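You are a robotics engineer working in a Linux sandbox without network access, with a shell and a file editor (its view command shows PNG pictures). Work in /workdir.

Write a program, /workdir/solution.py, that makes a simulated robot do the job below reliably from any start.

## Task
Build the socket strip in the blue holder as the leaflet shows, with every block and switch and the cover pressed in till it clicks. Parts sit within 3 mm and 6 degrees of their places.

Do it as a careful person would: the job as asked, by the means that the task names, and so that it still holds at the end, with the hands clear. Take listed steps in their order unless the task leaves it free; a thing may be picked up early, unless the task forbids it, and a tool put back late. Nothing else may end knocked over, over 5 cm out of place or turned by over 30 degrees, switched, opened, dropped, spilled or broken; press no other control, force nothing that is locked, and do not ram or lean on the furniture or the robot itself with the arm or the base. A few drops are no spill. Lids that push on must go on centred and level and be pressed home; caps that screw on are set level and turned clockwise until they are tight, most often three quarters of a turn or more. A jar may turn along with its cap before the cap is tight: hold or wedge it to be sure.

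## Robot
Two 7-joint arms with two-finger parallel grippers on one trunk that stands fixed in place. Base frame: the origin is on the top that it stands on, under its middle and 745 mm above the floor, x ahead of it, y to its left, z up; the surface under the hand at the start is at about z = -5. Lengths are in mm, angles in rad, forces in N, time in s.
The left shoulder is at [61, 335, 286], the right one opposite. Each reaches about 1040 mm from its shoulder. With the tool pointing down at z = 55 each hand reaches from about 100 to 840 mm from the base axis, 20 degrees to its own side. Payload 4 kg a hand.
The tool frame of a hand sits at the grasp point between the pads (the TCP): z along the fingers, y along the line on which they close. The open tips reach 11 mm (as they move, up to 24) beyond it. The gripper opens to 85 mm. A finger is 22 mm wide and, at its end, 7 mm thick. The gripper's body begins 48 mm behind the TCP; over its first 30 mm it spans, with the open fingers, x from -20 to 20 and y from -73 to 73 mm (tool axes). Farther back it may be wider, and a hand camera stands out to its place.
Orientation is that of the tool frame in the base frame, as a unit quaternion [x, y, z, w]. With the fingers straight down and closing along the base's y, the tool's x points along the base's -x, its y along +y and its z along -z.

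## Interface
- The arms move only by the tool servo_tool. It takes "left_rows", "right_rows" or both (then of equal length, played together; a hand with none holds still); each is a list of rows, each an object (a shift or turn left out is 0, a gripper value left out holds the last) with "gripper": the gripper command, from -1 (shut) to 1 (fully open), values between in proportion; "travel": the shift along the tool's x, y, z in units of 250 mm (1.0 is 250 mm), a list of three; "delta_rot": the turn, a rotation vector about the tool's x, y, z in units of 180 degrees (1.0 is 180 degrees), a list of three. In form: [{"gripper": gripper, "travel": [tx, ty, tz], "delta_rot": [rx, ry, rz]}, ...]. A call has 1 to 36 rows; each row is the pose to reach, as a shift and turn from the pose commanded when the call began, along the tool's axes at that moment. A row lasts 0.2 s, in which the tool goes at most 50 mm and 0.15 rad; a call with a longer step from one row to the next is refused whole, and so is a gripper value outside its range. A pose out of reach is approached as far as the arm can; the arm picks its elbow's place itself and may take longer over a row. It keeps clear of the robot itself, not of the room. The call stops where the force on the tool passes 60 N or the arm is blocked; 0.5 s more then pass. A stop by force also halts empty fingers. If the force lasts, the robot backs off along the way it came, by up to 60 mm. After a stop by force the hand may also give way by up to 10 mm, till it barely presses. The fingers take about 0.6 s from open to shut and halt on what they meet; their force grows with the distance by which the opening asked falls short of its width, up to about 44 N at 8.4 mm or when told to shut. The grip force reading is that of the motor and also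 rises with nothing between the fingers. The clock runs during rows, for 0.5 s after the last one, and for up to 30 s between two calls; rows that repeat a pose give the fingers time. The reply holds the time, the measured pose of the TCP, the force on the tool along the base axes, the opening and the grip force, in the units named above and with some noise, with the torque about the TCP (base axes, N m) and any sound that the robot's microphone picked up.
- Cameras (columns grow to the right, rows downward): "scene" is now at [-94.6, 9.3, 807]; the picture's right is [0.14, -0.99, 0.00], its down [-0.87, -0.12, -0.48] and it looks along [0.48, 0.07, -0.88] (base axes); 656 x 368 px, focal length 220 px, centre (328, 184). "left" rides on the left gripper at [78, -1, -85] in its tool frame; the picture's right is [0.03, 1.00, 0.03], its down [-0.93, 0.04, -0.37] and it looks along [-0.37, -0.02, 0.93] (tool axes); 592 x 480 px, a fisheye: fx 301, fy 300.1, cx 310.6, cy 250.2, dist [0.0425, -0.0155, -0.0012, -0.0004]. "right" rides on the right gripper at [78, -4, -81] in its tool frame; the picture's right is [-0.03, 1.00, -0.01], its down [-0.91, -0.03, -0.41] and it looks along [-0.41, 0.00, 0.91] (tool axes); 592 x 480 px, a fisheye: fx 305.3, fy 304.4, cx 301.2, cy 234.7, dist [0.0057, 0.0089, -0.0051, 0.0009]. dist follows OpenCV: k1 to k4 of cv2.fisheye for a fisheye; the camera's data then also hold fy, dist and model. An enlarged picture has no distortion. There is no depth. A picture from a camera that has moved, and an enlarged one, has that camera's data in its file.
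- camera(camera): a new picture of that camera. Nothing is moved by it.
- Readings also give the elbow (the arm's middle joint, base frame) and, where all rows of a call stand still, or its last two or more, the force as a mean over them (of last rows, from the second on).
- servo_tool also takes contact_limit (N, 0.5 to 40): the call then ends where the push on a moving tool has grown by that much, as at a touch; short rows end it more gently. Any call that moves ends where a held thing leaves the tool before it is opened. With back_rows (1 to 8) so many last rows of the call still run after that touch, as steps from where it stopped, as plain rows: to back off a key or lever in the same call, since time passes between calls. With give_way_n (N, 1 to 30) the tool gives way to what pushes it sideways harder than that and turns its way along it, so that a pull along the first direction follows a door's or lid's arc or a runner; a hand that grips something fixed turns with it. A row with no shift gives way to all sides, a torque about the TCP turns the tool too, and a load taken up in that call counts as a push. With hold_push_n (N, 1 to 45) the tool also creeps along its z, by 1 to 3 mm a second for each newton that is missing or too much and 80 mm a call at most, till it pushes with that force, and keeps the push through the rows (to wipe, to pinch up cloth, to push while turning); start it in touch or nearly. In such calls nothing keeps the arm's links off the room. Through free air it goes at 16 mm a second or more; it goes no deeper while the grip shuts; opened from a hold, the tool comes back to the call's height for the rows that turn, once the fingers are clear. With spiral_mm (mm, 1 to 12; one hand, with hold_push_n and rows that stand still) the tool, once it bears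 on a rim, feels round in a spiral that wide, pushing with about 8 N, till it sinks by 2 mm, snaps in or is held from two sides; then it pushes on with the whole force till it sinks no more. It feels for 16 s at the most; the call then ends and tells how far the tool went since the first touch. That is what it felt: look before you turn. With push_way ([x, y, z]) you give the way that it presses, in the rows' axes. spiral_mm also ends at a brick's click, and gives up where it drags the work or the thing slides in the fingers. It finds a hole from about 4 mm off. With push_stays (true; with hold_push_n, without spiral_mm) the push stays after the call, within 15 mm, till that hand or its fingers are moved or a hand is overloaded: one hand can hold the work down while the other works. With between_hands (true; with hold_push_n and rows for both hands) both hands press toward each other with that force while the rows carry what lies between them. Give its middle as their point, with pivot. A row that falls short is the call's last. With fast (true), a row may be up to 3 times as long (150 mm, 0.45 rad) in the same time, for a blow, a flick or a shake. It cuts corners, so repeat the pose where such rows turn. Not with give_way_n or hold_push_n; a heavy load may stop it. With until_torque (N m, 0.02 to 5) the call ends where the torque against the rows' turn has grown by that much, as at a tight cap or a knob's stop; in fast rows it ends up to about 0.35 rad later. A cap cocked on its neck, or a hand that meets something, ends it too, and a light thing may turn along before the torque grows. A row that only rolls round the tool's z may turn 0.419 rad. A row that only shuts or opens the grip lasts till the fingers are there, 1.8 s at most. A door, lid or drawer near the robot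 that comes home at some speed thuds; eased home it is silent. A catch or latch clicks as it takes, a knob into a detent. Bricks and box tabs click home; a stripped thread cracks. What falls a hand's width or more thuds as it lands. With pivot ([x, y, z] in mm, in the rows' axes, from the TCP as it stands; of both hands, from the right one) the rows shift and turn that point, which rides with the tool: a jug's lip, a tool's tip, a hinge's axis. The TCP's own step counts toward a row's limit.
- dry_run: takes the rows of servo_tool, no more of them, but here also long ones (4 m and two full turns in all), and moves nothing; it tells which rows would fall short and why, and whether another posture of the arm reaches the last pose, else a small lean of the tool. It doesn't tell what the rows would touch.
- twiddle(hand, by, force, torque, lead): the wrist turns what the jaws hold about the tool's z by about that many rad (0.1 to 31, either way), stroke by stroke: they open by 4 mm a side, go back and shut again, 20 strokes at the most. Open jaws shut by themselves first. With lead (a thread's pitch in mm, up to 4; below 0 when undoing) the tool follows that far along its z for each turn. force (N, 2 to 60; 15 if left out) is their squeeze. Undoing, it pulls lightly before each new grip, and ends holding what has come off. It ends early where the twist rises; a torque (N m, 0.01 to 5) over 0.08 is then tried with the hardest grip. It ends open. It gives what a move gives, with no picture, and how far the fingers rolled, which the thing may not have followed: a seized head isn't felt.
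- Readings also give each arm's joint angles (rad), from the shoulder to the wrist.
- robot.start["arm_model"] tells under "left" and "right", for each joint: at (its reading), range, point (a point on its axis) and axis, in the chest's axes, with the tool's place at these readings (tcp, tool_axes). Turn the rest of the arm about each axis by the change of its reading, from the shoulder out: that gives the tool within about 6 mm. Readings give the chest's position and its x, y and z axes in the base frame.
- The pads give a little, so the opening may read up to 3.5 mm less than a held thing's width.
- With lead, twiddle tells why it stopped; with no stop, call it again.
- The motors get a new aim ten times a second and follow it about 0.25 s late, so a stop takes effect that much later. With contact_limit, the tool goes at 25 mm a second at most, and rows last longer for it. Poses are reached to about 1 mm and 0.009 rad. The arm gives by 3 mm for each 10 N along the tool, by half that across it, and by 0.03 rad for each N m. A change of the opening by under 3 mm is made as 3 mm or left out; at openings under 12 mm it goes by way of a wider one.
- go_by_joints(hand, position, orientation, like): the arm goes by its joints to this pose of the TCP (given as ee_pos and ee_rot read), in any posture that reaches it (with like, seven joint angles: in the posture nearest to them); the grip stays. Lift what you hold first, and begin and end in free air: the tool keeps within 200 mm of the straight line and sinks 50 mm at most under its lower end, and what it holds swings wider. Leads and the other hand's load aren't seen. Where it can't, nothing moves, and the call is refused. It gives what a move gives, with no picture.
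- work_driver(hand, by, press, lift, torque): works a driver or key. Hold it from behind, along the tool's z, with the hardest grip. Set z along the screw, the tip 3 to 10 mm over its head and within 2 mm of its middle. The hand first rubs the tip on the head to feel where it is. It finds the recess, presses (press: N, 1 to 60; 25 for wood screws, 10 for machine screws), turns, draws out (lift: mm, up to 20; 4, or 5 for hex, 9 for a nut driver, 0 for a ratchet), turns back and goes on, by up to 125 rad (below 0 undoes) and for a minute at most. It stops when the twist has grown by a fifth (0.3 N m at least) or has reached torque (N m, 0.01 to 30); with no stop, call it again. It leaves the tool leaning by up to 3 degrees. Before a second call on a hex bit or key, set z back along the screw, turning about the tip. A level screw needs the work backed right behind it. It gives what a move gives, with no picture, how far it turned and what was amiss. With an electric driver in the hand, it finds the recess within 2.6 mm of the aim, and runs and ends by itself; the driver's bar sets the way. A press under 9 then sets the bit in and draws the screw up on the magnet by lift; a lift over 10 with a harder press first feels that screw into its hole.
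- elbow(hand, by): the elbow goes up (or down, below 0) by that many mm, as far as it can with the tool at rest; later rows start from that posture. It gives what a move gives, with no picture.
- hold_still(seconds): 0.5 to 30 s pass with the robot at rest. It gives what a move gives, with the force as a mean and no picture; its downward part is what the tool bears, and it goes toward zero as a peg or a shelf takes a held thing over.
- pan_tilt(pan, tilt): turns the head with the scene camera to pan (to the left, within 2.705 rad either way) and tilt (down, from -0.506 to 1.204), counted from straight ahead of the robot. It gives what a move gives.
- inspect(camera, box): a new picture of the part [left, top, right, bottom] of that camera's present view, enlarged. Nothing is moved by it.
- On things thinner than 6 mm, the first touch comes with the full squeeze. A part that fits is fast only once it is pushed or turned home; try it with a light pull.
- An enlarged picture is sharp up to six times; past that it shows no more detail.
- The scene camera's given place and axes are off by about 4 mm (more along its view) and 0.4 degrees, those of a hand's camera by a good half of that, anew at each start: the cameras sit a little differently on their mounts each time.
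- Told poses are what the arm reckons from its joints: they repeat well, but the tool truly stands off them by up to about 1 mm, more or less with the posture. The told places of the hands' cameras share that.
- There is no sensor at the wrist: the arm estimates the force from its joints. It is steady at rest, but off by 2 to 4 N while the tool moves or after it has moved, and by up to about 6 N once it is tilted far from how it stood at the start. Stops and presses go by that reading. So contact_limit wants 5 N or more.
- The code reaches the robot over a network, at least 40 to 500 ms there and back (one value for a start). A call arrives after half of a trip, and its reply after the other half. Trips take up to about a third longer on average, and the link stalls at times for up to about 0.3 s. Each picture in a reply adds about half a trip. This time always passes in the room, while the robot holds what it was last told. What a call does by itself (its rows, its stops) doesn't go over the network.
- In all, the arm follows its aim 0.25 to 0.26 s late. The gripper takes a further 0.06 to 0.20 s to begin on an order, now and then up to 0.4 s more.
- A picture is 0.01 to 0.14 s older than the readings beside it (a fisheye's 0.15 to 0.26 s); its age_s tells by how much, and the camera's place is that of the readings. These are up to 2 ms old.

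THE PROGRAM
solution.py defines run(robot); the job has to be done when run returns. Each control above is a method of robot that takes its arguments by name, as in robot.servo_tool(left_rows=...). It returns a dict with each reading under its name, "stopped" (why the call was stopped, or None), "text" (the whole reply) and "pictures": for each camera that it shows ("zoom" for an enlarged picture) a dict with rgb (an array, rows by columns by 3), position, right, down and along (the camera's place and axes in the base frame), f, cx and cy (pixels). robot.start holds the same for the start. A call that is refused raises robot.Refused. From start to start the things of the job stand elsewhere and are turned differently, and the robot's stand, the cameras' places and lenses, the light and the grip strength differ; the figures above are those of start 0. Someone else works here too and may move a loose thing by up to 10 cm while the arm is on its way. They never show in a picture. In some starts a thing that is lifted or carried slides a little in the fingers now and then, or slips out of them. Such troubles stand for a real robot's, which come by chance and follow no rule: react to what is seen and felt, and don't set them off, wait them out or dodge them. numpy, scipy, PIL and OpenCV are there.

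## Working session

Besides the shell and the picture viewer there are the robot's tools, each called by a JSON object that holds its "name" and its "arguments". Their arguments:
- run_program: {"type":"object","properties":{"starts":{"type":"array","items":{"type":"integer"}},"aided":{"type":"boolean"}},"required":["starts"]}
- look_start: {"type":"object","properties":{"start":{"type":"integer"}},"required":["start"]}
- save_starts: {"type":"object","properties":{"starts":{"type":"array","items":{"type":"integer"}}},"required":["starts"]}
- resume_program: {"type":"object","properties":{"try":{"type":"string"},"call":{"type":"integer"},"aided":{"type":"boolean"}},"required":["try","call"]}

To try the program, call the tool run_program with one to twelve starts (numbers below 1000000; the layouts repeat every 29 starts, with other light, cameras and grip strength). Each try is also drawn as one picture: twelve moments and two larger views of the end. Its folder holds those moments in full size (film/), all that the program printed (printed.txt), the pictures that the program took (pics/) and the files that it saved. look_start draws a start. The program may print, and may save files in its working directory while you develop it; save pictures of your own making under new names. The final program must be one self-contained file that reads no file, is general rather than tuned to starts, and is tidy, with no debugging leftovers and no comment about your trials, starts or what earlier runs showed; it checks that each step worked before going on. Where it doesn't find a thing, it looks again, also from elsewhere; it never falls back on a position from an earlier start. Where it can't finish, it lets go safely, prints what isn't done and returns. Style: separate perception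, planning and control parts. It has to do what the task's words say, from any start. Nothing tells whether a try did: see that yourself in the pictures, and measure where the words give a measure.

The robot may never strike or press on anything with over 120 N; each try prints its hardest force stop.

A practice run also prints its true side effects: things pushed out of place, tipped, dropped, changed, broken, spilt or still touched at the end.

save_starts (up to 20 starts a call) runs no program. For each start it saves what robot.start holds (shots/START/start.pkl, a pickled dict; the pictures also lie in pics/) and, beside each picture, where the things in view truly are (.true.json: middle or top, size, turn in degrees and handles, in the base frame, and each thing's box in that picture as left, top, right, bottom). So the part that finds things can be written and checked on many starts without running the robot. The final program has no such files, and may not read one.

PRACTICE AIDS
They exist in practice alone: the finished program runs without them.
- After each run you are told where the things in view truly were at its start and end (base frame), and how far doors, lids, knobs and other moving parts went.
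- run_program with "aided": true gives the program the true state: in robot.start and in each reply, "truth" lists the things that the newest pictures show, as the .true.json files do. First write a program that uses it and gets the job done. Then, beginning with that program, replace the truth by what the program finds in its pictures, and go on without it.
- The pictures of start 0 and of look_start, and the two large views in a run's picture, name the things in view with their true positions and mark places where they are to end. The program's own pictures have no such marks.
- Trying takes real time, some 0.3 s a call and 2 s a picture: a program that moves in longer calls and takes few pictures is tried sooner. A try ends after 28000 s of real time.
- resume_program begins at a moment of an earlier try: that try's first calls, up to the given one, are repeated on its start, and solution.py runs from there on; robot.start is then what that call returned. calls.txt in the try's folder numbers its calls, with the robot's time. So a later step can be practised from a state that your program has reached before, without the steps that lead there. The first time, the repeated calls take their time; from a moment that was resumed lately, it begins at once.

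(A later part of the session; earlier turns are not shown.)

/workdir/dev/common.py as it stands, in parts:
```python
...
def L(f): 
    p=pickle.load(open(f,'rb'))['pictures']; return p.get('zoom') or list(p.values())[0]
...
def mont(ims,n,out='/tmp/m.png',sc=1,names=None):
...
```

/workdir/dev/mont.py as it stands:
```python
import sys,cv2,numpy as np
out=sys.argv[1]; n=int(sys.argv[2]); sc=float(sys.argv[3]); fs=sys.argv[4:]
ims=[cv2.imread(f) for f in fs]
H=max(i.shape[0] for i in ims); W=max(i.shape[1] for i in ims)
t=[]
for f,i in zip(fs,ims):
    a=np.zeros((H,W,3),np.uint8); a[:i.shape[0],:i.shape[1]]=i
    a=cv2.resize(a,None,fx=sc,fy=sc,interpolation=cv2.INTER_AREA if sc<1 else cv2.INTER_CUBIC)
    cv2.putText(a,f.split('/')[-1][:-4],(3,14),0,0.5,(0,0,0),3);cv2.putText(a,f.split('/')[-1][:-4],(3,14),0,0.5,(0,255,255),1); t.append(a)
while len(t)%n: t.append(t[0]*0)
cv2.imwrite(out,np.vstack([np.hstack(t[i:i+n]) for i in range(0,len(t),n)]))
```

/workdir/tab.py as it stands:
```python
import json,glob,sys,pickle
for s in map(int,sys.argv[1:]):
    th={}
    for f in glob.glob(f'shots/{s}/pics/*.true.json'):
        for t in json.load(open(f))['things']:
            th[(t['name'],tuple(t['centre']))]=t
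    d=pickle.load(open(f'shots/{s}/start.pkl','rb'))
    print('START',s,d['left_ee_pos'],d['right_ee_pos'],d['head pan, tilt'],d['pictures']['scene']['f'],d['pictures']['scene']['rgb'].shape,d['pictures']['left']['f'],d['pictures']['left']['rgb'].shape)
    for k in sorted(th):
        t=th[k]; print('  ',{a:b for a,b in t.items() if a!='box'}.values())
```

View /workdir/start0/pics/000_scene.png

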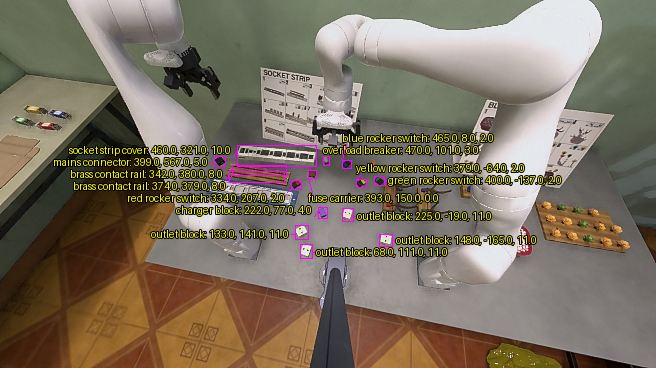

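```bash
cd /workdir; python3 tab.py 0 1 | cut -c1-230; cat shots/0/pics/*scene*.true.json | head -c 1500; ls runs/00[3-9]* runs/010*
```

```text
START 0 [446.7, 498.1, 327.8] [372.5, 50.7, 252.5] [0.141, 1.066] 219.6 (368, 656, 3) 301.0 (480, 592, 3)
   dict_values(['blue rocker switch', [465.0, 8.0, 2.0], [14.0, 23.0, 35.0], 140.0, 90, [-5.0, 9.0]])
   dict_values(['brass contact rail', [342.0, 380.0, 8.0], [244.0, 2.0, 19.0], -92.0, 0, [-2.0, 17.0]])
   dict_values(['brass contact rail', [374.0, 379.0, 8.0], [244.0, 2.0, 19.0], -92.0, 0, [-2.0, 17.0]])
   dict_values(['charger block', [222.0, 77.0, 4.0], [19.0, 23.0, 32.0], 39.0, 90, [-5.0, 13.0]])
   dict_values(['fuse carrier', [393.0, 150.0, 0.0], [11.0, 26.0, 32.0], -99.0, 90, [-5.0, 6.0]])
   dict_values(['green rocker switch', [400.0, -137.0, 2.0], [14.0, 23.0, 35.0], 53.0, 90, [-5.0, 9.0]])
   dict_values(['mains connector', [399.0, 567.0, 5.0], [21.0, 28.0, 32.0], -165.0, 90, [-5.0, 15.0]])
   dict_values(['outlet block', [68.0, 111.0, 11.0], [36.0, 30.0, 32.0], -10.0, 0, [-5.0, 27.0]])
   dict_values(['outlet block', [133.0, 141.0, 11.0], [36.0, 30.0, 32.0], -52.0, 0, [-5.0, 27.0]])
   dict_values(['outlet block', [148.0, -165.0, 11.0], [36.0, 30.0, 32.0], -98.0, 0, [-5.0, 27.0]])
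   dict_values(['outlet block', [225.0, -19.0, 11.0], [36.0, 30.0, 32.0], -11.0, 0, [-5.0, 27.0]])
   dict_values(['overload breaker', [470.0, 101.0, 3.0], [17.0, 17.0, 35.0], -153.0, 90, [-5.0, 12.0]])
   dict_values(['pilot lamp', [485.0, -109.0, 0.0], [11.0, 11.0, 32.0], -103.0, 90, [-5.0, 6.0]])
   dict_values(['red rocker switch', [334.0, 207.0, 2.0], [14.0, 23.0, 35.0], -47.0, 90, [-5.0, 9.0]])
   dict_values(['socket strip cover', [460.0, 321.0, 10.0], [343.0, 54.0, 31.0], -88.0, 0, [-5.0, 26.0]])
   dict_values(['yellow rocker switch', [379.0, -64.0, 2.0], [14.0, 23.0, 35.0], -51.0, 90, [-5.0, 9.0]])
START 1 [392.4, 558.0, 326.2] [375.9, 9.8, 261.5] [0.347, 1.129] 291.5 (368, 656, 3) 314.3 (480, 592, 3)
   dict_values(['blue rocker switch', [181.0, 161.0, 1.0], [15.0, 25.0, 38.0], -27.0, 90, [-7.0, 9.0]])
   dict_values(['brass contact rail', [243.0, 428.0, 8.0], [267.0, 2.0, 21.0], -84.0, 0, [-2.0, 18.0]])
   dict_values(['brass contact rail', [278.0, 432.0, 8.0], [267.0, 2.0, 21.0], -84.0, 0, [-2.0, 18.0]])
   dict_values(['charger block', [292.0, 657.0, 4.0], [21.0, 25.0, 35.0], 26.0, 90, [-7.0, 14.0]])
   dict_values(['fuse carrier', [171.0, -132.0, 0.0], [12.0, 29.0, 35.0], 11.0, 90, [-7.0, 6.0]])
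   dict_values(['green rocker switch', [274.0, 244.0, 1.0], [15.0, 25.0, 38.0], -159.0, 90, [-7.0, 9.0]])
   dict_values(['mains connector', [237.0, -13.0, 5.0], [23.0, 31.0, 35.0], -63.0, 90, [-7.0, 16.0]])
   dict_values(['outlet block', [290.0, 74.0, 11.0], [39.0, 33.0, 35.0], -91.0, 0, [-7.0, 28.0]])
   dict_values(['outlet block', [294.0, 199.0, 11.0], [39.0, 33.0, 35.0], -149.0, 0, [-7.0, 28.0]])
   dict_values(['outlet block', [356.0, 61.0, 11.0], [39.0, 33.0, 35.0], 96.0, 0, [-7.0, 28.0]])
   dict_values(['outlet block', [550.0, -79.0, 11.0], [39.0, 33.0, 35.0], 176.0, 0, [-7.0, 28.0]])
   dict_values(['overload breaker', [391.0, -10.0, 3.0], [18.0, 18.0, 38.0], -178.0, 90, [-7.0, 12.0]])
   dict_values(['pilot lamp', [200.0, 73.0, 0.0], [12.0, 12.0, 35.0], 57.0, 90, [-7.0, 6.0]])
   dict_values(['red rocker switch', [75.0, 69.0, 1.0], [15.0, 25.0, 38.0], 137.0, 90, [-7.0, 9.0]])
   dict_values(['socket strip cover', [354.0, 411.0, 10.0], [375.0, 60.0, 34.0], -80.0, 0, [-7.0, 27.0]])
   dict_values(['yellow rocker switch', [445.0, -68.0, 1.0], [15.0, 25.0, 38.0], 169.0, 90, [-7.0, 9.0]])
{"time_s": 0.0, "things": [{"name": "brass contact rail", "centre": [342.0, 380.0, 8.0], "size": [244.0, 2.0, 19.0], "yaw": -92.0, "tilt": 0, "foot_top_z": [-2.0, 17.0], "box": [229, 171, 284, 182]}, {"name": "brass contact rail", "centre": [374.0, 379.0, 8.0], "size": [244.0, 2.0, 19.0], "yaw": -92.0, "tilt": 0, "foot_top_z": [-2.0, 17.0], "box": [232, 165, 286, 175]}, {"name": "mains connector", "centre": [399.0, 567.0, 5.0], "size": [21.0, 28.0, 32.0], "yaw": -165.0, "tilt": 90, "foot_top_z": [-5.0, 15.0], "box": [214, 156, 225, 166]}, {"name": "fuse carrier", "centre": [393.0, 150.0, 0.0], "size": [11.0, 26.0, 32.0], "yaw": -99.0, "tilt": 90, "foot_top_z": [-5.0, 6.0], "box":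 [308, 170, 316, 178]}, {"name": "overload breaker", "centre": [470.0, 101.0, 3.0], "size": [17.0, 17.0, 35.0], "yaw": -153.0, "tilt": 90, "foot_top_z": [-5.0, 12.0], "box": [323, 156, 329, 165]}, {"name": "pilot lamp", "centre": [485.0, -109.0, 0.0], "size": [11.0, 11.0, 32.0], "yaw": -103.0, "tilt": 90, "foot_top_z": [-5.0, 6.0]}, {"name": "red rocker switch", "centre": [334.0, 207.0, 2.0], "size": [14.0, 23.0, 35.0], "yaw": -47.0, "tilt": 90, "foot_top_z": [-5.0, 9.0], "box": [291, 180, 301, 189]}, {"name": "outlet block", "centre": [68.0, 111.0, 11.0], "size": [36.0, 30.0, 32.0], "yaw": -10.0, "tilt": 0, "foot_top_z": [-5.0, 27.0], "box": [300, 244, 312, 258]}, {"name": "yellow rocker switch", "centre": [379.0, -64.0, 2.0], "size": [14.0, 23.0, 35.0], "yaw": -51.0, "tilt": 90, "foot_top_z": [-5.0,runs/003_start0:
a0.pkl
a1.pkl
a2.pkl
a3.pkl
a4.pkl
calls.txt
film
film.png
pics
printed.txt
solution.py

runs/004_start0:
a2.pkl
a3.pkl
calls.txt
film
film.png
l00.pkl
l01.pkl
l10.pkl
l11.pkl
l20.pkl
l21.pkl
pics
printed.txt
solution.py

runs/005_start0:
calls.txt
charger0.pkl
charger0.png
charger1.pkl
charger1.png
charger2.pkl
charger2.png
charger3.pkl
charger3.png
film
film.png
fuse0.pkl
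fuse0.png
fuse1.pkl
fuse1.png
fuse2.pkl
fuse2.png
fuse3.pkl
fuse3.png
outlet0.pkl
outlet0.png
outlet1.pkl
outlet1.png
outlet2.pkl
outlet2.png
outlet3.pkl
outlet3.png
overload0.pkl
overload0.png
overload1.pkl
overload1.png
pics
printed.txt
red0.pkl
red0.png
red1.pkl
red1.png
red2.pkl
red2.png
red3.pkl
red3.png
solution.py

runs/006_start0:
calls.txt
closed.pkl
covern0.pkl
covern0.png
far0.pkl
far0.png
far1.pkl
far1.png
film
film.png
gripl0.pkl
gripl1.pkl
gripl2.pkl
gripl3.pkl
gripl4.pkl
gripl5.pkl
near0.pkl
near0.png
pics
printed.txt
rail0.pkl
rail0.png
rail1.pkl
rail1.png
rail2.pkl
rail2.png
rail3.pkl
rail3.png
railn0.pkl
railn0.png
rr.pkl
solution.py
top0.pkl
top0.png
top1.pkl
top1.png
top2.pkl
top2.png
top3.pkl
top3.png

runs/007_start0:
calls.txt
closed.pkl
cover0.pkl
cover0.png
cover1.pkl
cover1.png
cover2.pkl
cover2.png
cover3.pkl
cover3.png
film
film.png
grip0.pkl
grip0.png
grip1.pkl
grip1.png
grip2.pkl
grip2.png
grip3.pkl
grip3.png
grip4.pkl
grip4.png
grip5.pkl
grip5.png
gripl0.pkl
gripl1.pkl
gripl2.pkl
gripl3.pkl
gripl4.pkl
gripl5.pkl
lamp0.pkl
lamp0.png
lamp1.pkl
lamp1.png
mains0.pkl
mains0.png
mains1.pkl
mains1.png
pics
printed.txt
rr.pkl
solution.py
top0.pkl
top0.png
top1.pkl
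top1.png
top2.pkl
top2.png
top3.pkl
top3.png

runs/008_start0:
calls.txt
film
film.png
fing0.pkl
fing0.png
fing14.pkl
fing14.png
fing25.pkl
fing25.png
fing40.pkl
fing40.png
fing55.pkl
fing55.png
fing70.pkl
fing70.png
fing85.pkl
fing85.png
pics
printed.txt
rail-1.pkl
rail-1.png
rail1.pkl
rail1.png
raildone-1.pkl
raildone-1.png
raildone1.pkl
raildone1.png
railheld-1.pkl
railheld-1.png
railheld1.pkl
railheld1.png
solution.py

runs/009_start0:
calls.txt
chargerheld.pkl
chargerheld.png
chargerstood.pkl
chargerstood.png
chargerup.pkl
chargerup.png
film
film.png
pics
printed.txt
raildone.pkl
raildone.png
solution.py

runs/010_start0:
calls.txt
chargerdone.pkl
chargerdone.png
chargerhover.pkl
chargerhover.png
film
film.png
fusedone.pkl
fusedone.png
fusedone2.pkl
fusedone2.png
fuseheld.pkl
fuseheld.png
fusehover.pkl
fusehover.png
fusestood.pkl
fusestood.png
fuseup.pkl
fuseup.png
pics
printed.txt
solution.py
```

```bash
cd /workdir; python3 - <<'E'
import cv2,glob,numpy as np
t=[]
for s in range(12):
    im=cv2.imread(glob.glob(f'shots/{s}/pics/*scene.png')[0])
    a=im[40:330,120:560]
    cv2.putText(a,str(s),(3,14),0,0.5,(0,255,255),1); t.append(a)
cv2.imwrite('/tmp/m.png',np.vstack([np.hstack(t[i:i+4]) for i in range(0,12,4)]))
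E
```

```text
(no output)
```

View /tmp/m.png

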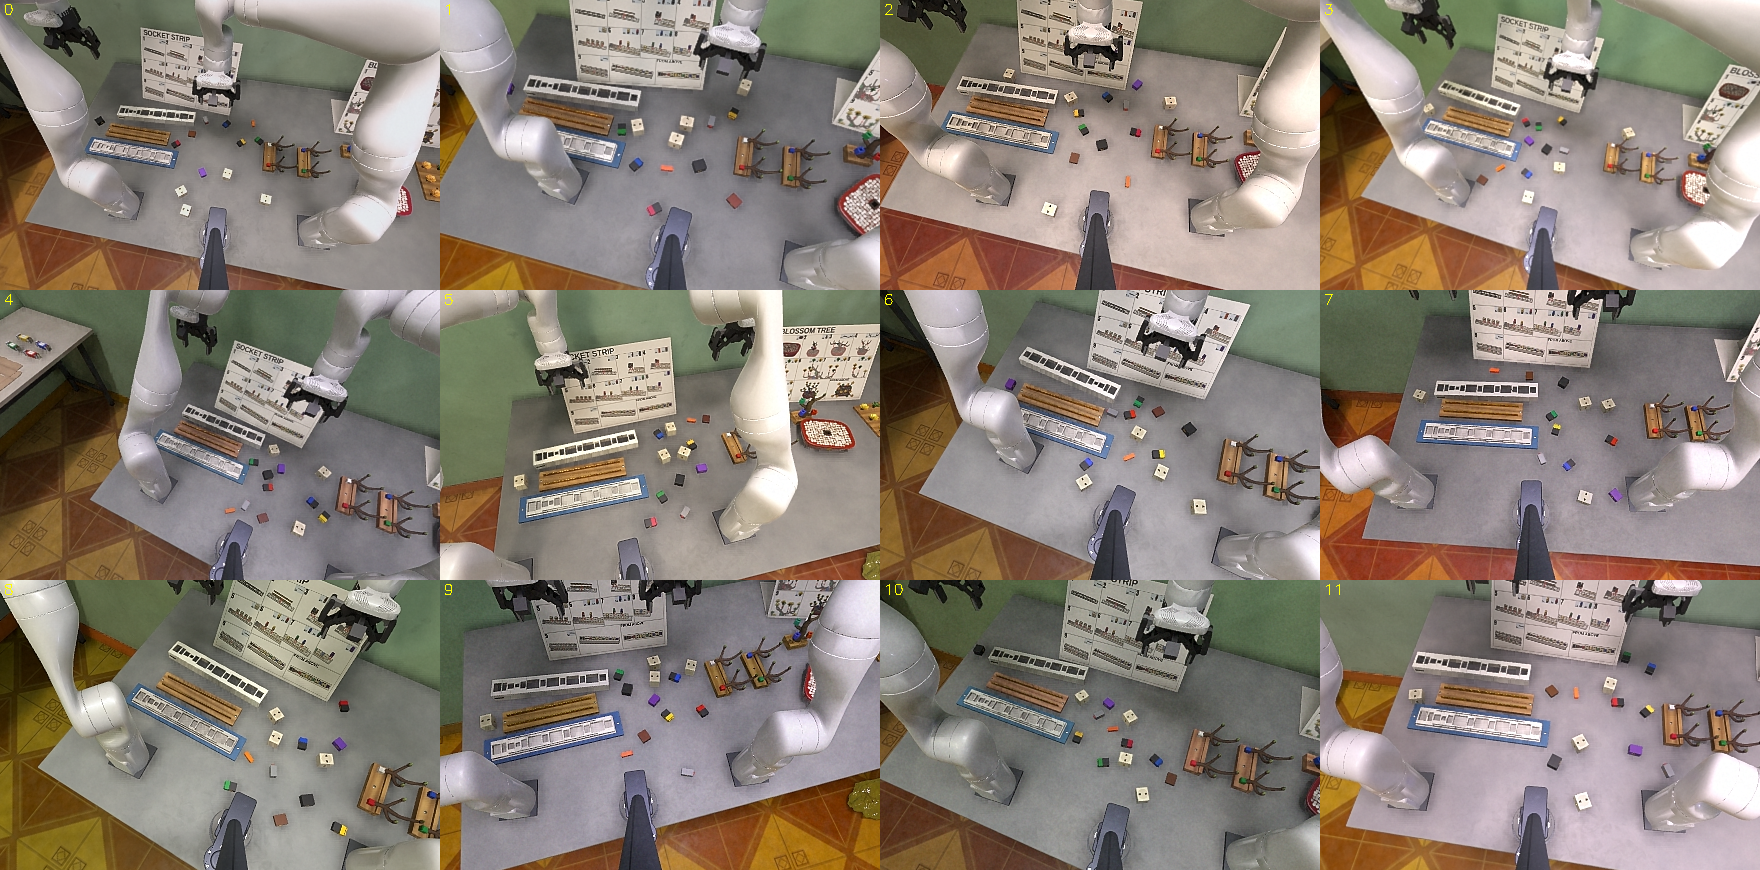

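```bash
cd /workdir; python3 dev/mont.py /tmp/m.png 6 0.5 runs/006_start0/{top0,top1,far0,near0,rail0,covern0}.png runs/007_start0/{cover0,cover2,mains0,lamp0,top0}.png runs/008_start0/railheld1.png runs/005_start0/{red0,fuse1,charger0,outlet1,overload0}.png runs/010_start0/{chargerhover,fuseheld,fuseup,fusestood,fusehover,fusedone2}.png runs/008_start0/fing40.png
```

```text
(no output)
```

View /tmp/m.png

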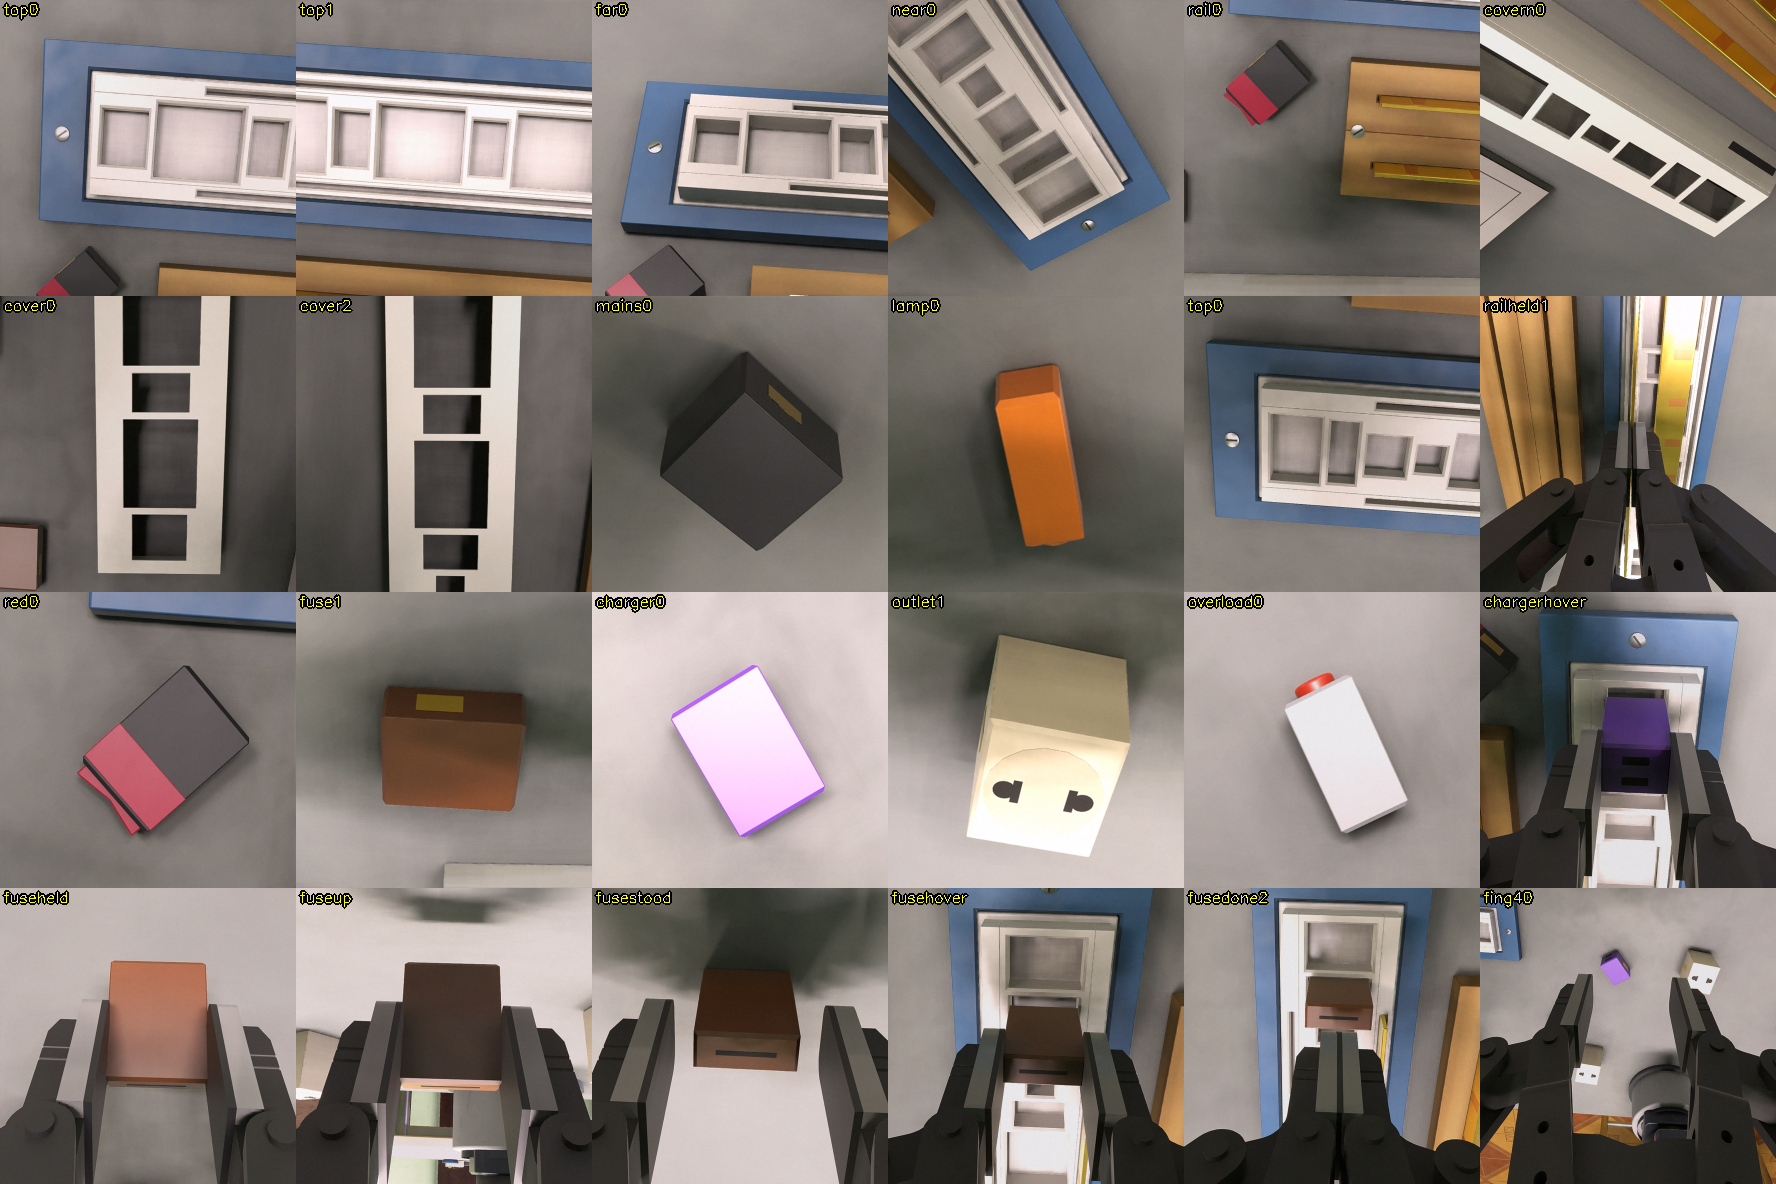

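```bash
cd /workdir; cat dev/meas_fing.py dev/meas_base.py; sed -n 1,60p dev/meas.py
```

```text
__name__='x'; exec(open('/workdir/dev/meas.py').read())
he=Pose().nudged([-2.03,-1.29,-0.93,*np.radians([-.09,-.14,.05])]).nudged([.04,.31,.12,*np.radians([.08,-.02,-.01])])
def fing(g):
    E=[]; t=g['tip']; 
    for sg in(1,-1):
        y=sg*g['w']/2+g['y']; yo=y+sg*g['th']; f=dict(faces=(-EZ,-EZ))
        E+=[line((g['x1'],y,t-35),(g['x1'],y,t-6),20,bright=EY*sg,**f),line((g['x1'],yo,t-35),(g['x1'],yo,t-6),20,**f),line((g['x1'],y+sg,t-g['len']),(g['x1'],yo-sg,t-g['len']),8,bright=EZ,**f),
            line((-7,y,t),(7,y,t),14,bright=EZ,**f),line((g['x0'],y,t-34),(g['x0'],y,t-6),20,bright=-EX,**f),line((g['x1']-.16*g['r'],y+sg,t-.46*g['r']),(g['x1']-.16*g['r'],yo-sg,t-.46*g['r']),8,bright=EZ,**f)]
    return Edges.join(E)
ims=[]
for w in (85,70,55,40,25,14):
    rep=pickle.load(open(f'runs/008_start0/fing{w}.pkl','rb')); tool=View.told_pose(rep['pictures']['zoom'])@Pose(*rep['mount']).inverse()
    W=rep['last']['left_width']; print(W,end=' ')
    im,_=measure([f'runs/008_start0/fing{w}.pkl'],dict(w=(W,1),y=(0,.5),tip=(-32.8+np.sqrt(57.15**2-(w/2-5)**2),1),th=(6.5,.5),len=(37.5,.02),x1=(11,.2),x0=(-11,.2),r=(4,1)),fing,tool,[0]*6,[1.5,1,.6,.4,.3],he=[*he.p,*rotvec_of(he.R)],vs=0); ims+=im
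mont([i[130:450] for i in ims[::3]],2,sc=1.5)
exec(open('/workdir/dev/common.py').read())
fs=[f'runs/006_start0/{n}.pkl' for n in 'top0 top1 top2 top3 far0 far1 near0'.split()]+[f'runs/007_start0/top{i}.pkl' for i in range(4)]
views=[View(L(f)) for f in fs]
for v in views: v.camera=v.camera.nudged([-2.03,-1.29,-0.93,*np.radians([-.09,-.14,.05])])
sz=[(22,30),(12,28),(18,18),(12,12)]+[(15,24),(38,32)]*4+[(20,24)]
P0=dict(s=(0.938,0.01),gap=(4.6,.2),mx=(1.45,.3),my=(1.45,.3),ix=(.3,.1),iz=(-1.1,.3),sc=(.7,.2),scz=(-.7,.3),dl=(179.8,.3),dw=(26,1),hl=(204.7,1),hw=(40.8,1),hz=(-9.2,2),sy=(22.2,.5),sw=(2.0,.3),sx=(0,.5),sl=(131.3,.5),fz=(-12,1),fm=(0.3,0.01),tz=(-18,.3))
names=list(P0); p0=np.array([P0[k][0] for k in names])
def shape(p):
    g=dict(zip(names,p)); E=[]; tot=sum(a for a,b in sz)+12*g['gap']; x=-tot/2
    def rect(c,h,n,b):
        e=Edges.rectangle((0,0,0),np.array(n,float),2,b); e.rows[:,0]=e.rows[:,0]*[h[0]/n[0],h[1]/n[1],1]+c; return e
    for a,b in sz:
        E.append(rect((x+a/2,0,0),(a/2+g['mx'],b/2+g['my']),(a//2,b//2),1))
        E.append(rect((x+a/2,0,g['iz']),(a/2+g['ix'],b/2+g['ix']),(a//2,b//2),1))
        for sg in(1,-1):
            n=unit([0,-sg,-0.25]); e=Edges.line((-5,0,0),(5,0,0),1,(n,n),(0,-sg,0)); e.rows[:,0]+=[x+a/2,sg*(b/2+g['fm']),g['fz']]; E.append(e)
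        x+=a+g['gap']
    E.append(rect((0,0,0),(g['dl'],g['dw']),(100,20),-1)); E.append(rect((0,0,g['hz']),(g['hl'],g['hw']),(100,30),0))
    for sg in(1,-1):
        E.append(rect((g['sx'],sg*g['sy'],0),(g['sl'],g['sw']),(80,4),1)); E.append(rect((g['sx'],sg*g['sy'],g['scz']),(g['sl']-g['sc'],g['sw']-g['sc']),(80,4),1))
        n=unit([0,sg,-0.3]); e=Edges.line((-190,0,0),(190,0,0),4,(n,n)); e.rows[:,0]+=[0,sg*g['hw'],g['tz']]; E.append(e)
    e=Edges.join(E); e.rows[:,0]*=g['s']; return e
base=Pose([271.3,382.8,11.9],turn(EZ*np.radians(-92.2)))
N=len(names); nv=len(views)
def err(i,x):
    c=views[i].camera; return c@(c.nudged(x[N+4:N+10]).nudged(x[N+10+6*i:N+16+6*i])).inverse()
def pose(i,x): return err(i,x)@base.nudged([*x[N:N+3],0,0,x[N+3]])
sel={}; cache={}
def sh(x):
    k=x[:N].tobytes()
    if k not in cache: cache[k]=shape(p0+x[:N])
    return cache[k]
def model(i,x):
    e=sh(x); P=pose(i,x); sel[i]=(np.maximum(*e.facing(P.local(views[i].camera.p)))>0)&views[i].shows(P(e.points)); return e[sel[i]],P
def place(i,x,pts): return pose(i,x)(sh(x).points[sel[i]])
sp=[P0[k][1] for k in names]+[3,3,3,.02]+[3,3,3,.004,.004,.004]+[.03,.03,.03,.0001,.0001,.0001]*nv
x,share=fit_edges(views,model,place,sp,[.6,.6,.5,.5,.4,.4,.3,.3])
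print(share,{k:round(v,3) for k,v in zip(names,(p0+x[:N]).tolist())}); print(base.nudged([*x[N:N+3],0,0,x[N+3]]).p,x[N+4:N+7],np.degrees(x[N+7:N+10])); print(x[N+10:].reshape(-1,6)*[1,1,1,57,57,57])
mont([draw(img(views[i]),views[i],place(i,x,0),r=0.5)[150:560] for i in(4,5)],2,sc=1.5); print(np.degrees(x[N+3]))
exec(open('/workdir/dev/common.py').read())
def measure(fs,P0,shape,base,psp,reaches,he=[-2.03,-1.29,-0.93,*np.radians([-.09,-.14,.05])],vs=.03,sil=False):
    views=[View(L(f)) for f in fs]
    for v in views: v.camera=v.camera.nudged(he)
    names=list(P0); p0=np.array([P0[k][0] for k in names]); N=len(names)
    def pose(i,x):
        c=views[i].camera; return c@c.nudged([*x[N+6+3*i:N+9+3*i],0,0,0]).inverse()@base.nudged(x[N:N+6])
    sel={}; cache={}
    def sh(x):
        k=x[:N].tobytes()
        if k not in cache: cache[k]=shape(dict(zip(names,p0+x[:N])))
        return cache[k]
    def model(i,x):
        e=sh(x); P=pose(i,x); a,b=e.facing(P.local(views[i].camera.p)); sel[i]=(np.maximum(a,b)>0)&views[i].shows(P(e.points))
        return e[sel[i]],P
    def place(i,x,pts): return pose(i,x)(sh(x).points[sel[i]])
    x,share=fit_edges(views,model,place,[P0[k][1] for k in names]+psp+[vs]*3*len(views),reaches)
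    B=base.nudged(x[N:N+6])
    print(round(share,2),{k:round(v,2 if k!='s' else 4) for k,v in zip(names,(p0+x[:N]).tolist())},B.p,np.degrees(x[N+3:N+6]))
    return [draw(img(v),v,place(i,x,0),r=0.7) for i,v in enumerate(views)],B
def rect(c,h,n,b):
    e=Edges.rectangle((0,0,0),np.array(n,float),2,b); e.rows[:,0]=e.rows[:,0]*[h[0]/n[0],h[1]/n[1],1]+c; return e
def line(a,b,n,**k): return Edges.line(a,b,np.linalg.norm(np.subtract(a,b))/n,**k)
if __name__=='__main__':
  sz=[(22,30),(12,28),(18,18),(12,12)]+[(15,24),(38,32)]*4+[(20,24)]
  def cover(g):
    E=[]; x=-351.2/2
    for a,b in sz:
        E.append(rect((x+a/2,0,0),(a/2+g['mx'],b/2+g['my']),(a//2,b//2),1)); x+=a+4.6
    E.append(rect((0,0,0),(g['l'],g['w']),(100,20),-1)); e=Edges.join(E); e.rows[:,0]*=g['s']; return e
  measure([f'runs/007_start0/cover{i}.pkl' for i in range(4)]+['runs/006_start0/covern0.pkl'],dict(s=(.938,.01),mx=(.7,.2),my=(.7,.2),l=(182.6,1),w=(29,1)),cover,Pose([460,321,26],turn(EZ*np.radians(-88))),[2,2,2,0,0,.02],[2,1.5,1,.6,.4,.3])
  def block(g):
    E=[]; h=np.array([g['a'],g['b'],0])/2
    for sx,sy in product((1,-1),repeat=2): E.append(line(h*[sx,sy,0]+EZ*g['cbz'],h*[sx,sy,0]+EZ*(g['h']-g['ctz']),20,faces=(EX*sx,EY*sy)))
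    for o,al in((EX,EY),(-EX,EY),(EY,EX),(-EY,EX)):
        for z,sg,c,cz in((0,-1,g['cb'],g['cbz']),(g['h'],1,g['ct'],g['ctz'])):
            n=unit(o*cz+EZ*sg*c)
            m=o*abs(o@h)+EZ*(z-sg*cz); r=al*abs(al@h); E.append(line(m-r,m+r,14,faces=(o,n)))
            m=o*(abs(o@h)-c)+EZ*z; r=al*(abs(al@h)-c); E.append(line(m-r,m+r,14,faces=(EZ*sg,n)))
    if 'p0' in g:
      for sg in(1,-1):
        y=sg*(h[1]+.1); f=(EY*sg,EY*sg)
        for z in(g['p0'],g['p1']): E.append(line((-g['pw'],y,z),(g['pw'],y,z),6,faces=f))
        for x in(-g['pw'],g['pw']): E.append(line((x,y,g['p0']),(x,y,g['p1']),6,faces=f))
    if 'band' in g:
        for sg in (1,-1): E.append(line((sg*h[0],-h[1],g['band']),(sg*h[0],h[1],g['band']),14,faces=(EX*sg,EX*sg)))
    e=Edges.join(E); e.rows[:,0]-=EZ*17; e.rows[:,0]*=.938; return e
  ims=[]
  def lying(c,yaw,dz=0):
    z=turn(EZ*np.radians(yaw))[:,0]; return Pose(np.array(c)-z*dz,np.array([EZ,np.cross(z,EZ),z]).T)
  for n,fs,(a,b),B in[('fuse',[f'runs/005_start0/fuse{i}.pkl' for i in range(4)],(12,28),lying([393,150,0],86)),('charger',[f'runs/005_start0/charger{i}.pkl' for i in range(4)],(20,24),lying([222,77,4],33)),('outlet',[f'runs/005_start0/outlet{i}.pkl' for i in range(4)],(38,32),Pose([225,-19,11],turn(EZ*np.radians(-11)))),('red',[f'runs/005_start0/red{i}.pkl' for i in range(4)],(15,24),lying([334,207,2],-47,1.4)),('breaker',[f'runs/005_start0/overload{i}.pkl' for i in range(2)],(18,18),lying([470,101,3],-153,1.4))]:
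    P=dict(a=(a,.001),b=(b,.001),h=(34,.001),cb=(1.2,.001),cbz=(1.2,.001),ct=(1,.001),ctz=(1,.001))
    _,B=measure(fs,P,block,B,[2,2,2,.1,0.0,.0] if n!='outlet' else [2,2,2,0,0,.1],[3,2,1.5,1,.6],vs=.1)
    P={k:(v[0],.2) for k,v in P.items()}; P.update(p0=(8,1),p1=(19,1),pw=(3,.5))
    if n=='red': P['band']=(21,1)
    im,B=measure(fs,P,block,B,[2,2,2,.1,0.0,.0] if n!='outlet' else [2,2,2,0,0,.1],[1,.6,.4,.3,.3],vs=.1); ims.append(im[-1])
  mont(ims,5,'/tmp/m2.png',.65)
```

```bash
cd /workdir; python3 - <<'E'
import pickle,numpy as np,json
from scipy.spatial.transform import Rotation as R
np.set_printoptions(precision=2,suppress=True,linewidth=170)
d=pickle.load(open('shots/0/start.pkl','rb'))
print([k for k in d])
print(json.dumps(d['arm_model']['left']))
for s in range(0,12,3):
  d=pickle.load(open(f'shots/{s}/start.pkl','rb'))
  for h,sg in(('left',1),('right',-1)):
    q=np.array(d[h+'_joint angles'])*[-sg,1,sg,1,sg,1,sg]
    A=R.from_euler('ZY',q[:2]);B=A*R.from_euler('ZY',q[2:4]);C=B*R.from_euler('ZYZ',q[4:])
    e=np.array([60,330*sg,285.8])+A.apply([0,0,420.8]); p=e+B.apply([0,0,314.3])+C.apply([0,0,309.5])
    print(s,h,q,p-d[h+'_ee_pos'],e-d[h+'_elbow'],d[h+'_ee_pos'])
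E
tail -30 runs/010_start0/printed.txt | cut -c1-200; tail -5 runs/010_start0/calls.txt | cut -c1-200
```

```text
['stopped', 'text', 'time', 'left_ee_pos', 'left_ee_rot', 'left_wrist_force', 'left_wrist_torque', 'left_width', 'left_gripper_force', 'left_joint angles', 'left_elbow', 'right_ee_pos', 'right_ee_rot', 'right_wrist_force', 'right_wrist_torque', 'right_width', 'right_gripper_force', 'right_joint angles', 'right_elbow', 'chest position', 'chest axes', 'head pan, tilt', 'pictures', 'arm_model']
{"at": [0.23143, 0.34034, 0.9156, 1.49679, -0.27035, 1.4378, -2.44905], "range": [[-3.05433, 3.05433], [-2.19911, 2.19911], [-3.05433, 3.05433], [0.03491, 2.53073], [-3.05433, 3.05433], [-2.04204, 2.04204], [-3.05433, 3.05433]], "point": [[60.0, 330.0, -128.3], [61.2, 335.2, 0.0], [131.1, 325.3, 198.3], [203.2, 304.4, 395.0], [365.9, 431.3, 365.5], [446.8, 498.2, 351.4], [446.9, 498.0, 184.0]], "axis": [[0.0, 0.0, -1.0], [0.2293, 0.9734, 0.0], [0.3249, -0.0765, 0.9426], [-0.5878, 0.7645, 0.2647], [0.7629, 0.6327, -0.1331], [-0.6383, 0.7698, 0.0], [-0.0004, -0.0004, -1.0]], "slides": [false, false, false, false, false, false, false], "tcp": [446.8, 498.0, 41.9], "tool_axes": [[-1.0, 0.0002, 0.0004], [0.0002, 1.0, -0.0004], [-0.0004, -0.0004, -1.0]]}
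0 left [-0.23  0.34  0.92  1.5  -0.27  1.44 -2.45] [-10.29  -1.89   3.4 ] [-6.43 -6.27  1.51] [446.7, 498.1, 327.8]
0 right [ 0.83  0.48  0.09  1.41 -0.04  1.26 -2.23] [ 1.11  0.07 -0.53] [-3.83  3.55 -0.14] [372.5, 50.7, 252.5]
3 left [-0.25  0.2   0.78  1.61 -0.14  1.4  -2.6 ] [-9.07 -0.49  1.87] [-5.62 -6.46  1.23] [414.1, 470.2, 330.9]
3 right [ 0.86  0.43 -0.    1.34 -0.    1.37 -2.28] [ 1.07 -0.96  0.3 ] [-4.77  3.56  0.02] [373.9, 38.3, 295.2]
6 left [ 0.11  0.2   0.57  1.61 -0.11  1.36 -2.45] [-7.24 -1.12  1.97] [-3.16 -6.71  0.46] [385.4, 537.7, 321.9]
6 right [ 0.87  0.47  0.01  1.4  -0.01  1.27 -2.26] [ 1.29 -0.5   0.63] [-4.21  3.15  0.16] [373.2, 47.2, 258.4]
9 left [ 0.09  0.3  -0.66  1.58  0.19  1.32  2.54] [ 7.48 -0.13 -2.88] [ 4.54 -5.91 -0.82] [427.1, 170.3, 304.8]
9 right [-0.05  0.39  0.73  1.57 -0.27  1.29 -2.42] [ 8.85  2.04 -3.28] [ 4.97  6.43 -1.68] [438.1, -139.0, 280.4]
in 4 155.8 aim [276.9 516.8  55.5] off [0.2 0.2 1.4] [ 0.2 -0.  -0.1] F [1.2, 0.0, 5.0] w 26.4 43.8 
grip 34.263999999999996 157.2 aim [276.9 516.8  55.5] off [0.2 0.2 1.3] [ 0.2 -0.  -0.1] F [1.7, 0.1, 0.2] w 35.2 0.1 
move 158.3 aim [276.9 516.8  95.5] off [-0.1 -0.2  0.2] [ 0.2 -0.  -0.1] F [-0.5, -0.9, 0.2] w 35.2 0.0 
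   TRUTH [([277.0, 516.0, 25.0], 87.0, 1, [9.0, 41.0])]
grip 0 159.6 aim [276.9 516.8  95.5] off [-0.  -0.   0.3] [ 0.1 -0.1 -0.1] F [-0.6, -0.1, -0.3] w 0.0 34.5 
move 160.5 aim [276.9 516.8  70.6] off [0.2 0.3 0.1] [ 0.1 -0.1 -0.1] F [0.0, 0.1, 1.6] w 0.0 34.4 
press -4 163.5 aim [276.9 516.8  60.6] off [0.6 0.3 3.1] [ 0.2 -0.1 -0.1] F [-0.1, 0.8, 8.9] w 0.0 33.9 
press -2 165.0 aim [276.9 516.8  58.6] off [0.5 0.7 4.2] [ 0.2 -0.1 -0.1] F [-0.3, -0.5, 13.9] w 0.0 33.5 
press 0 166.6 aim [276.9 516.8  56.6] off [0.5 0.7 5.7] [ 0.3 -0.2 -0.1] F [-0.7, -0.8, 17.7] w 0.0 33.8 
press 2 168.1 aim [276.9 516.8  54.6] off [0.7 0.8 7.5] [ 0.3 -0.2 -0.1] F [-0.6, -0.8, 20.4] w 0.0 34.1 
press 4 169.7 aim [276.9 516.8  52.6] off [0.5 0.5 5.5] [ 0.4 -0.1 -0.1] F [-0.4, -0.6, 16.5] w 0.0 33.7 {'heard': 'snap'}
press 6 171.2 aim [276.9 516.8  50.6] off [0.3 0.6 7. ] [ 0.4 -0.3 -0.1] F [-0.9, 0.0, 20.3] w 0.0 33.7 
press 8 172.8 aim [276.9 516.8  48.6] off [0.5 0.7 9. ] [ 0.5 -0.2 -0.1] F [-1.6, -0.3, 26.0] w 0.0 34.0 
press 10 174.4 aim [276.9 516.8  46.6] off [ 0.5  0.7 10.9] [ 0.5 -0.2 -0.1] F [-2.4, -0.8, 31.6] w 0.0 34.1 
press 12 176.0 aim [276.9 516.8  44.6] off [ 0.5  0.7 12.9] [ 0.5 -0.2 -0.1] F [-3.0, -1.4, 37.4] w 0.0 33.7 
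press 14 177.5 aim [276.9 516.8  42.6] off [ 0.6  0.7 14.8] [ 0.6 -0.3 -0.1] F [-3.7, -1.9, 43.2] w 0.0 34.2 
move 178.4 aim [276.9 516.8  82.6] off [-0.4 -0.6  0.1] [ 0.2 -0.  -0.1] F [-0.5, 0.1, 0.2] w 0.0 34.5 
   TRUTH [([277.0, 516.0, 18.0], 87.0, 0, [2.0, 34.0])]
[-0.    0.35  0.    2.38  0.    0.41  0.  ]
go 187.2 aim [330.  330.   84.1] off [-0.5 -0.4 -0.3] [0.  0.2 0.2] F [0.4, 0.4, 0.8] w 0.0 33.9 
[-0.    0.32  0.    2.44  0.    0.38  0.  ]
go 188.1 aim [310.  330.   84.1] off [ 0.  -0.3  0.2] [0.  0.1 0.2] F [1.0, 0.0, 0.3] w 0.0 34.4 
[-0.    0.31  0.    2.47  0.    0.37  0.  ]
go 188.9 aim [300.  330.   84.1] off [ 0.3 -0.4  0.1] [0.  0.1 0.2] F [1.4, -1.1, 0.3] w 0.0 34.6 
[-0.    0.29  0.    2.5   0.    0.35  0.  ]
go 189.7 aim [290.  330.   84.1] off [ 0.2 -0.3 -0.2] [0.  0.1 0.3] F [0.9, 0.9, 0.6] w 0.0 34.5 
[-0.    0.28  0.    2.53  0.    0.34  0.  ]
go 190.5 aim [280.  330.   84.1] off [ 0.4 -0.3 -0.4] [0.  0.1 0.2] F [1.0, 1.2, 0.2] w 0.0 34.2 
[-0.    0.27  0.    2.55  0.    0.32  0.  ]
go 193.9 aim [270.  330.   84.1] off [0.5 0.3 0.4] [0.2 0.  0. ] F [-0.9, 0.3, -0.5] w 0.0 34.6 
105 188.1 s go_by_joints
106 188.9 s go_by_joints
107 189.7 s go_by_joints
108 190.5 s go_by_joints
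109 193.9 s go_by_joints
```

```bash
cd /workdir; python3 - <<'E'
exec(open('dev/common.py').read())
mont([L('runs/003_start0/a1.pkl')['rgb']],1,sc=2)
E
```

```text
(no output)
```

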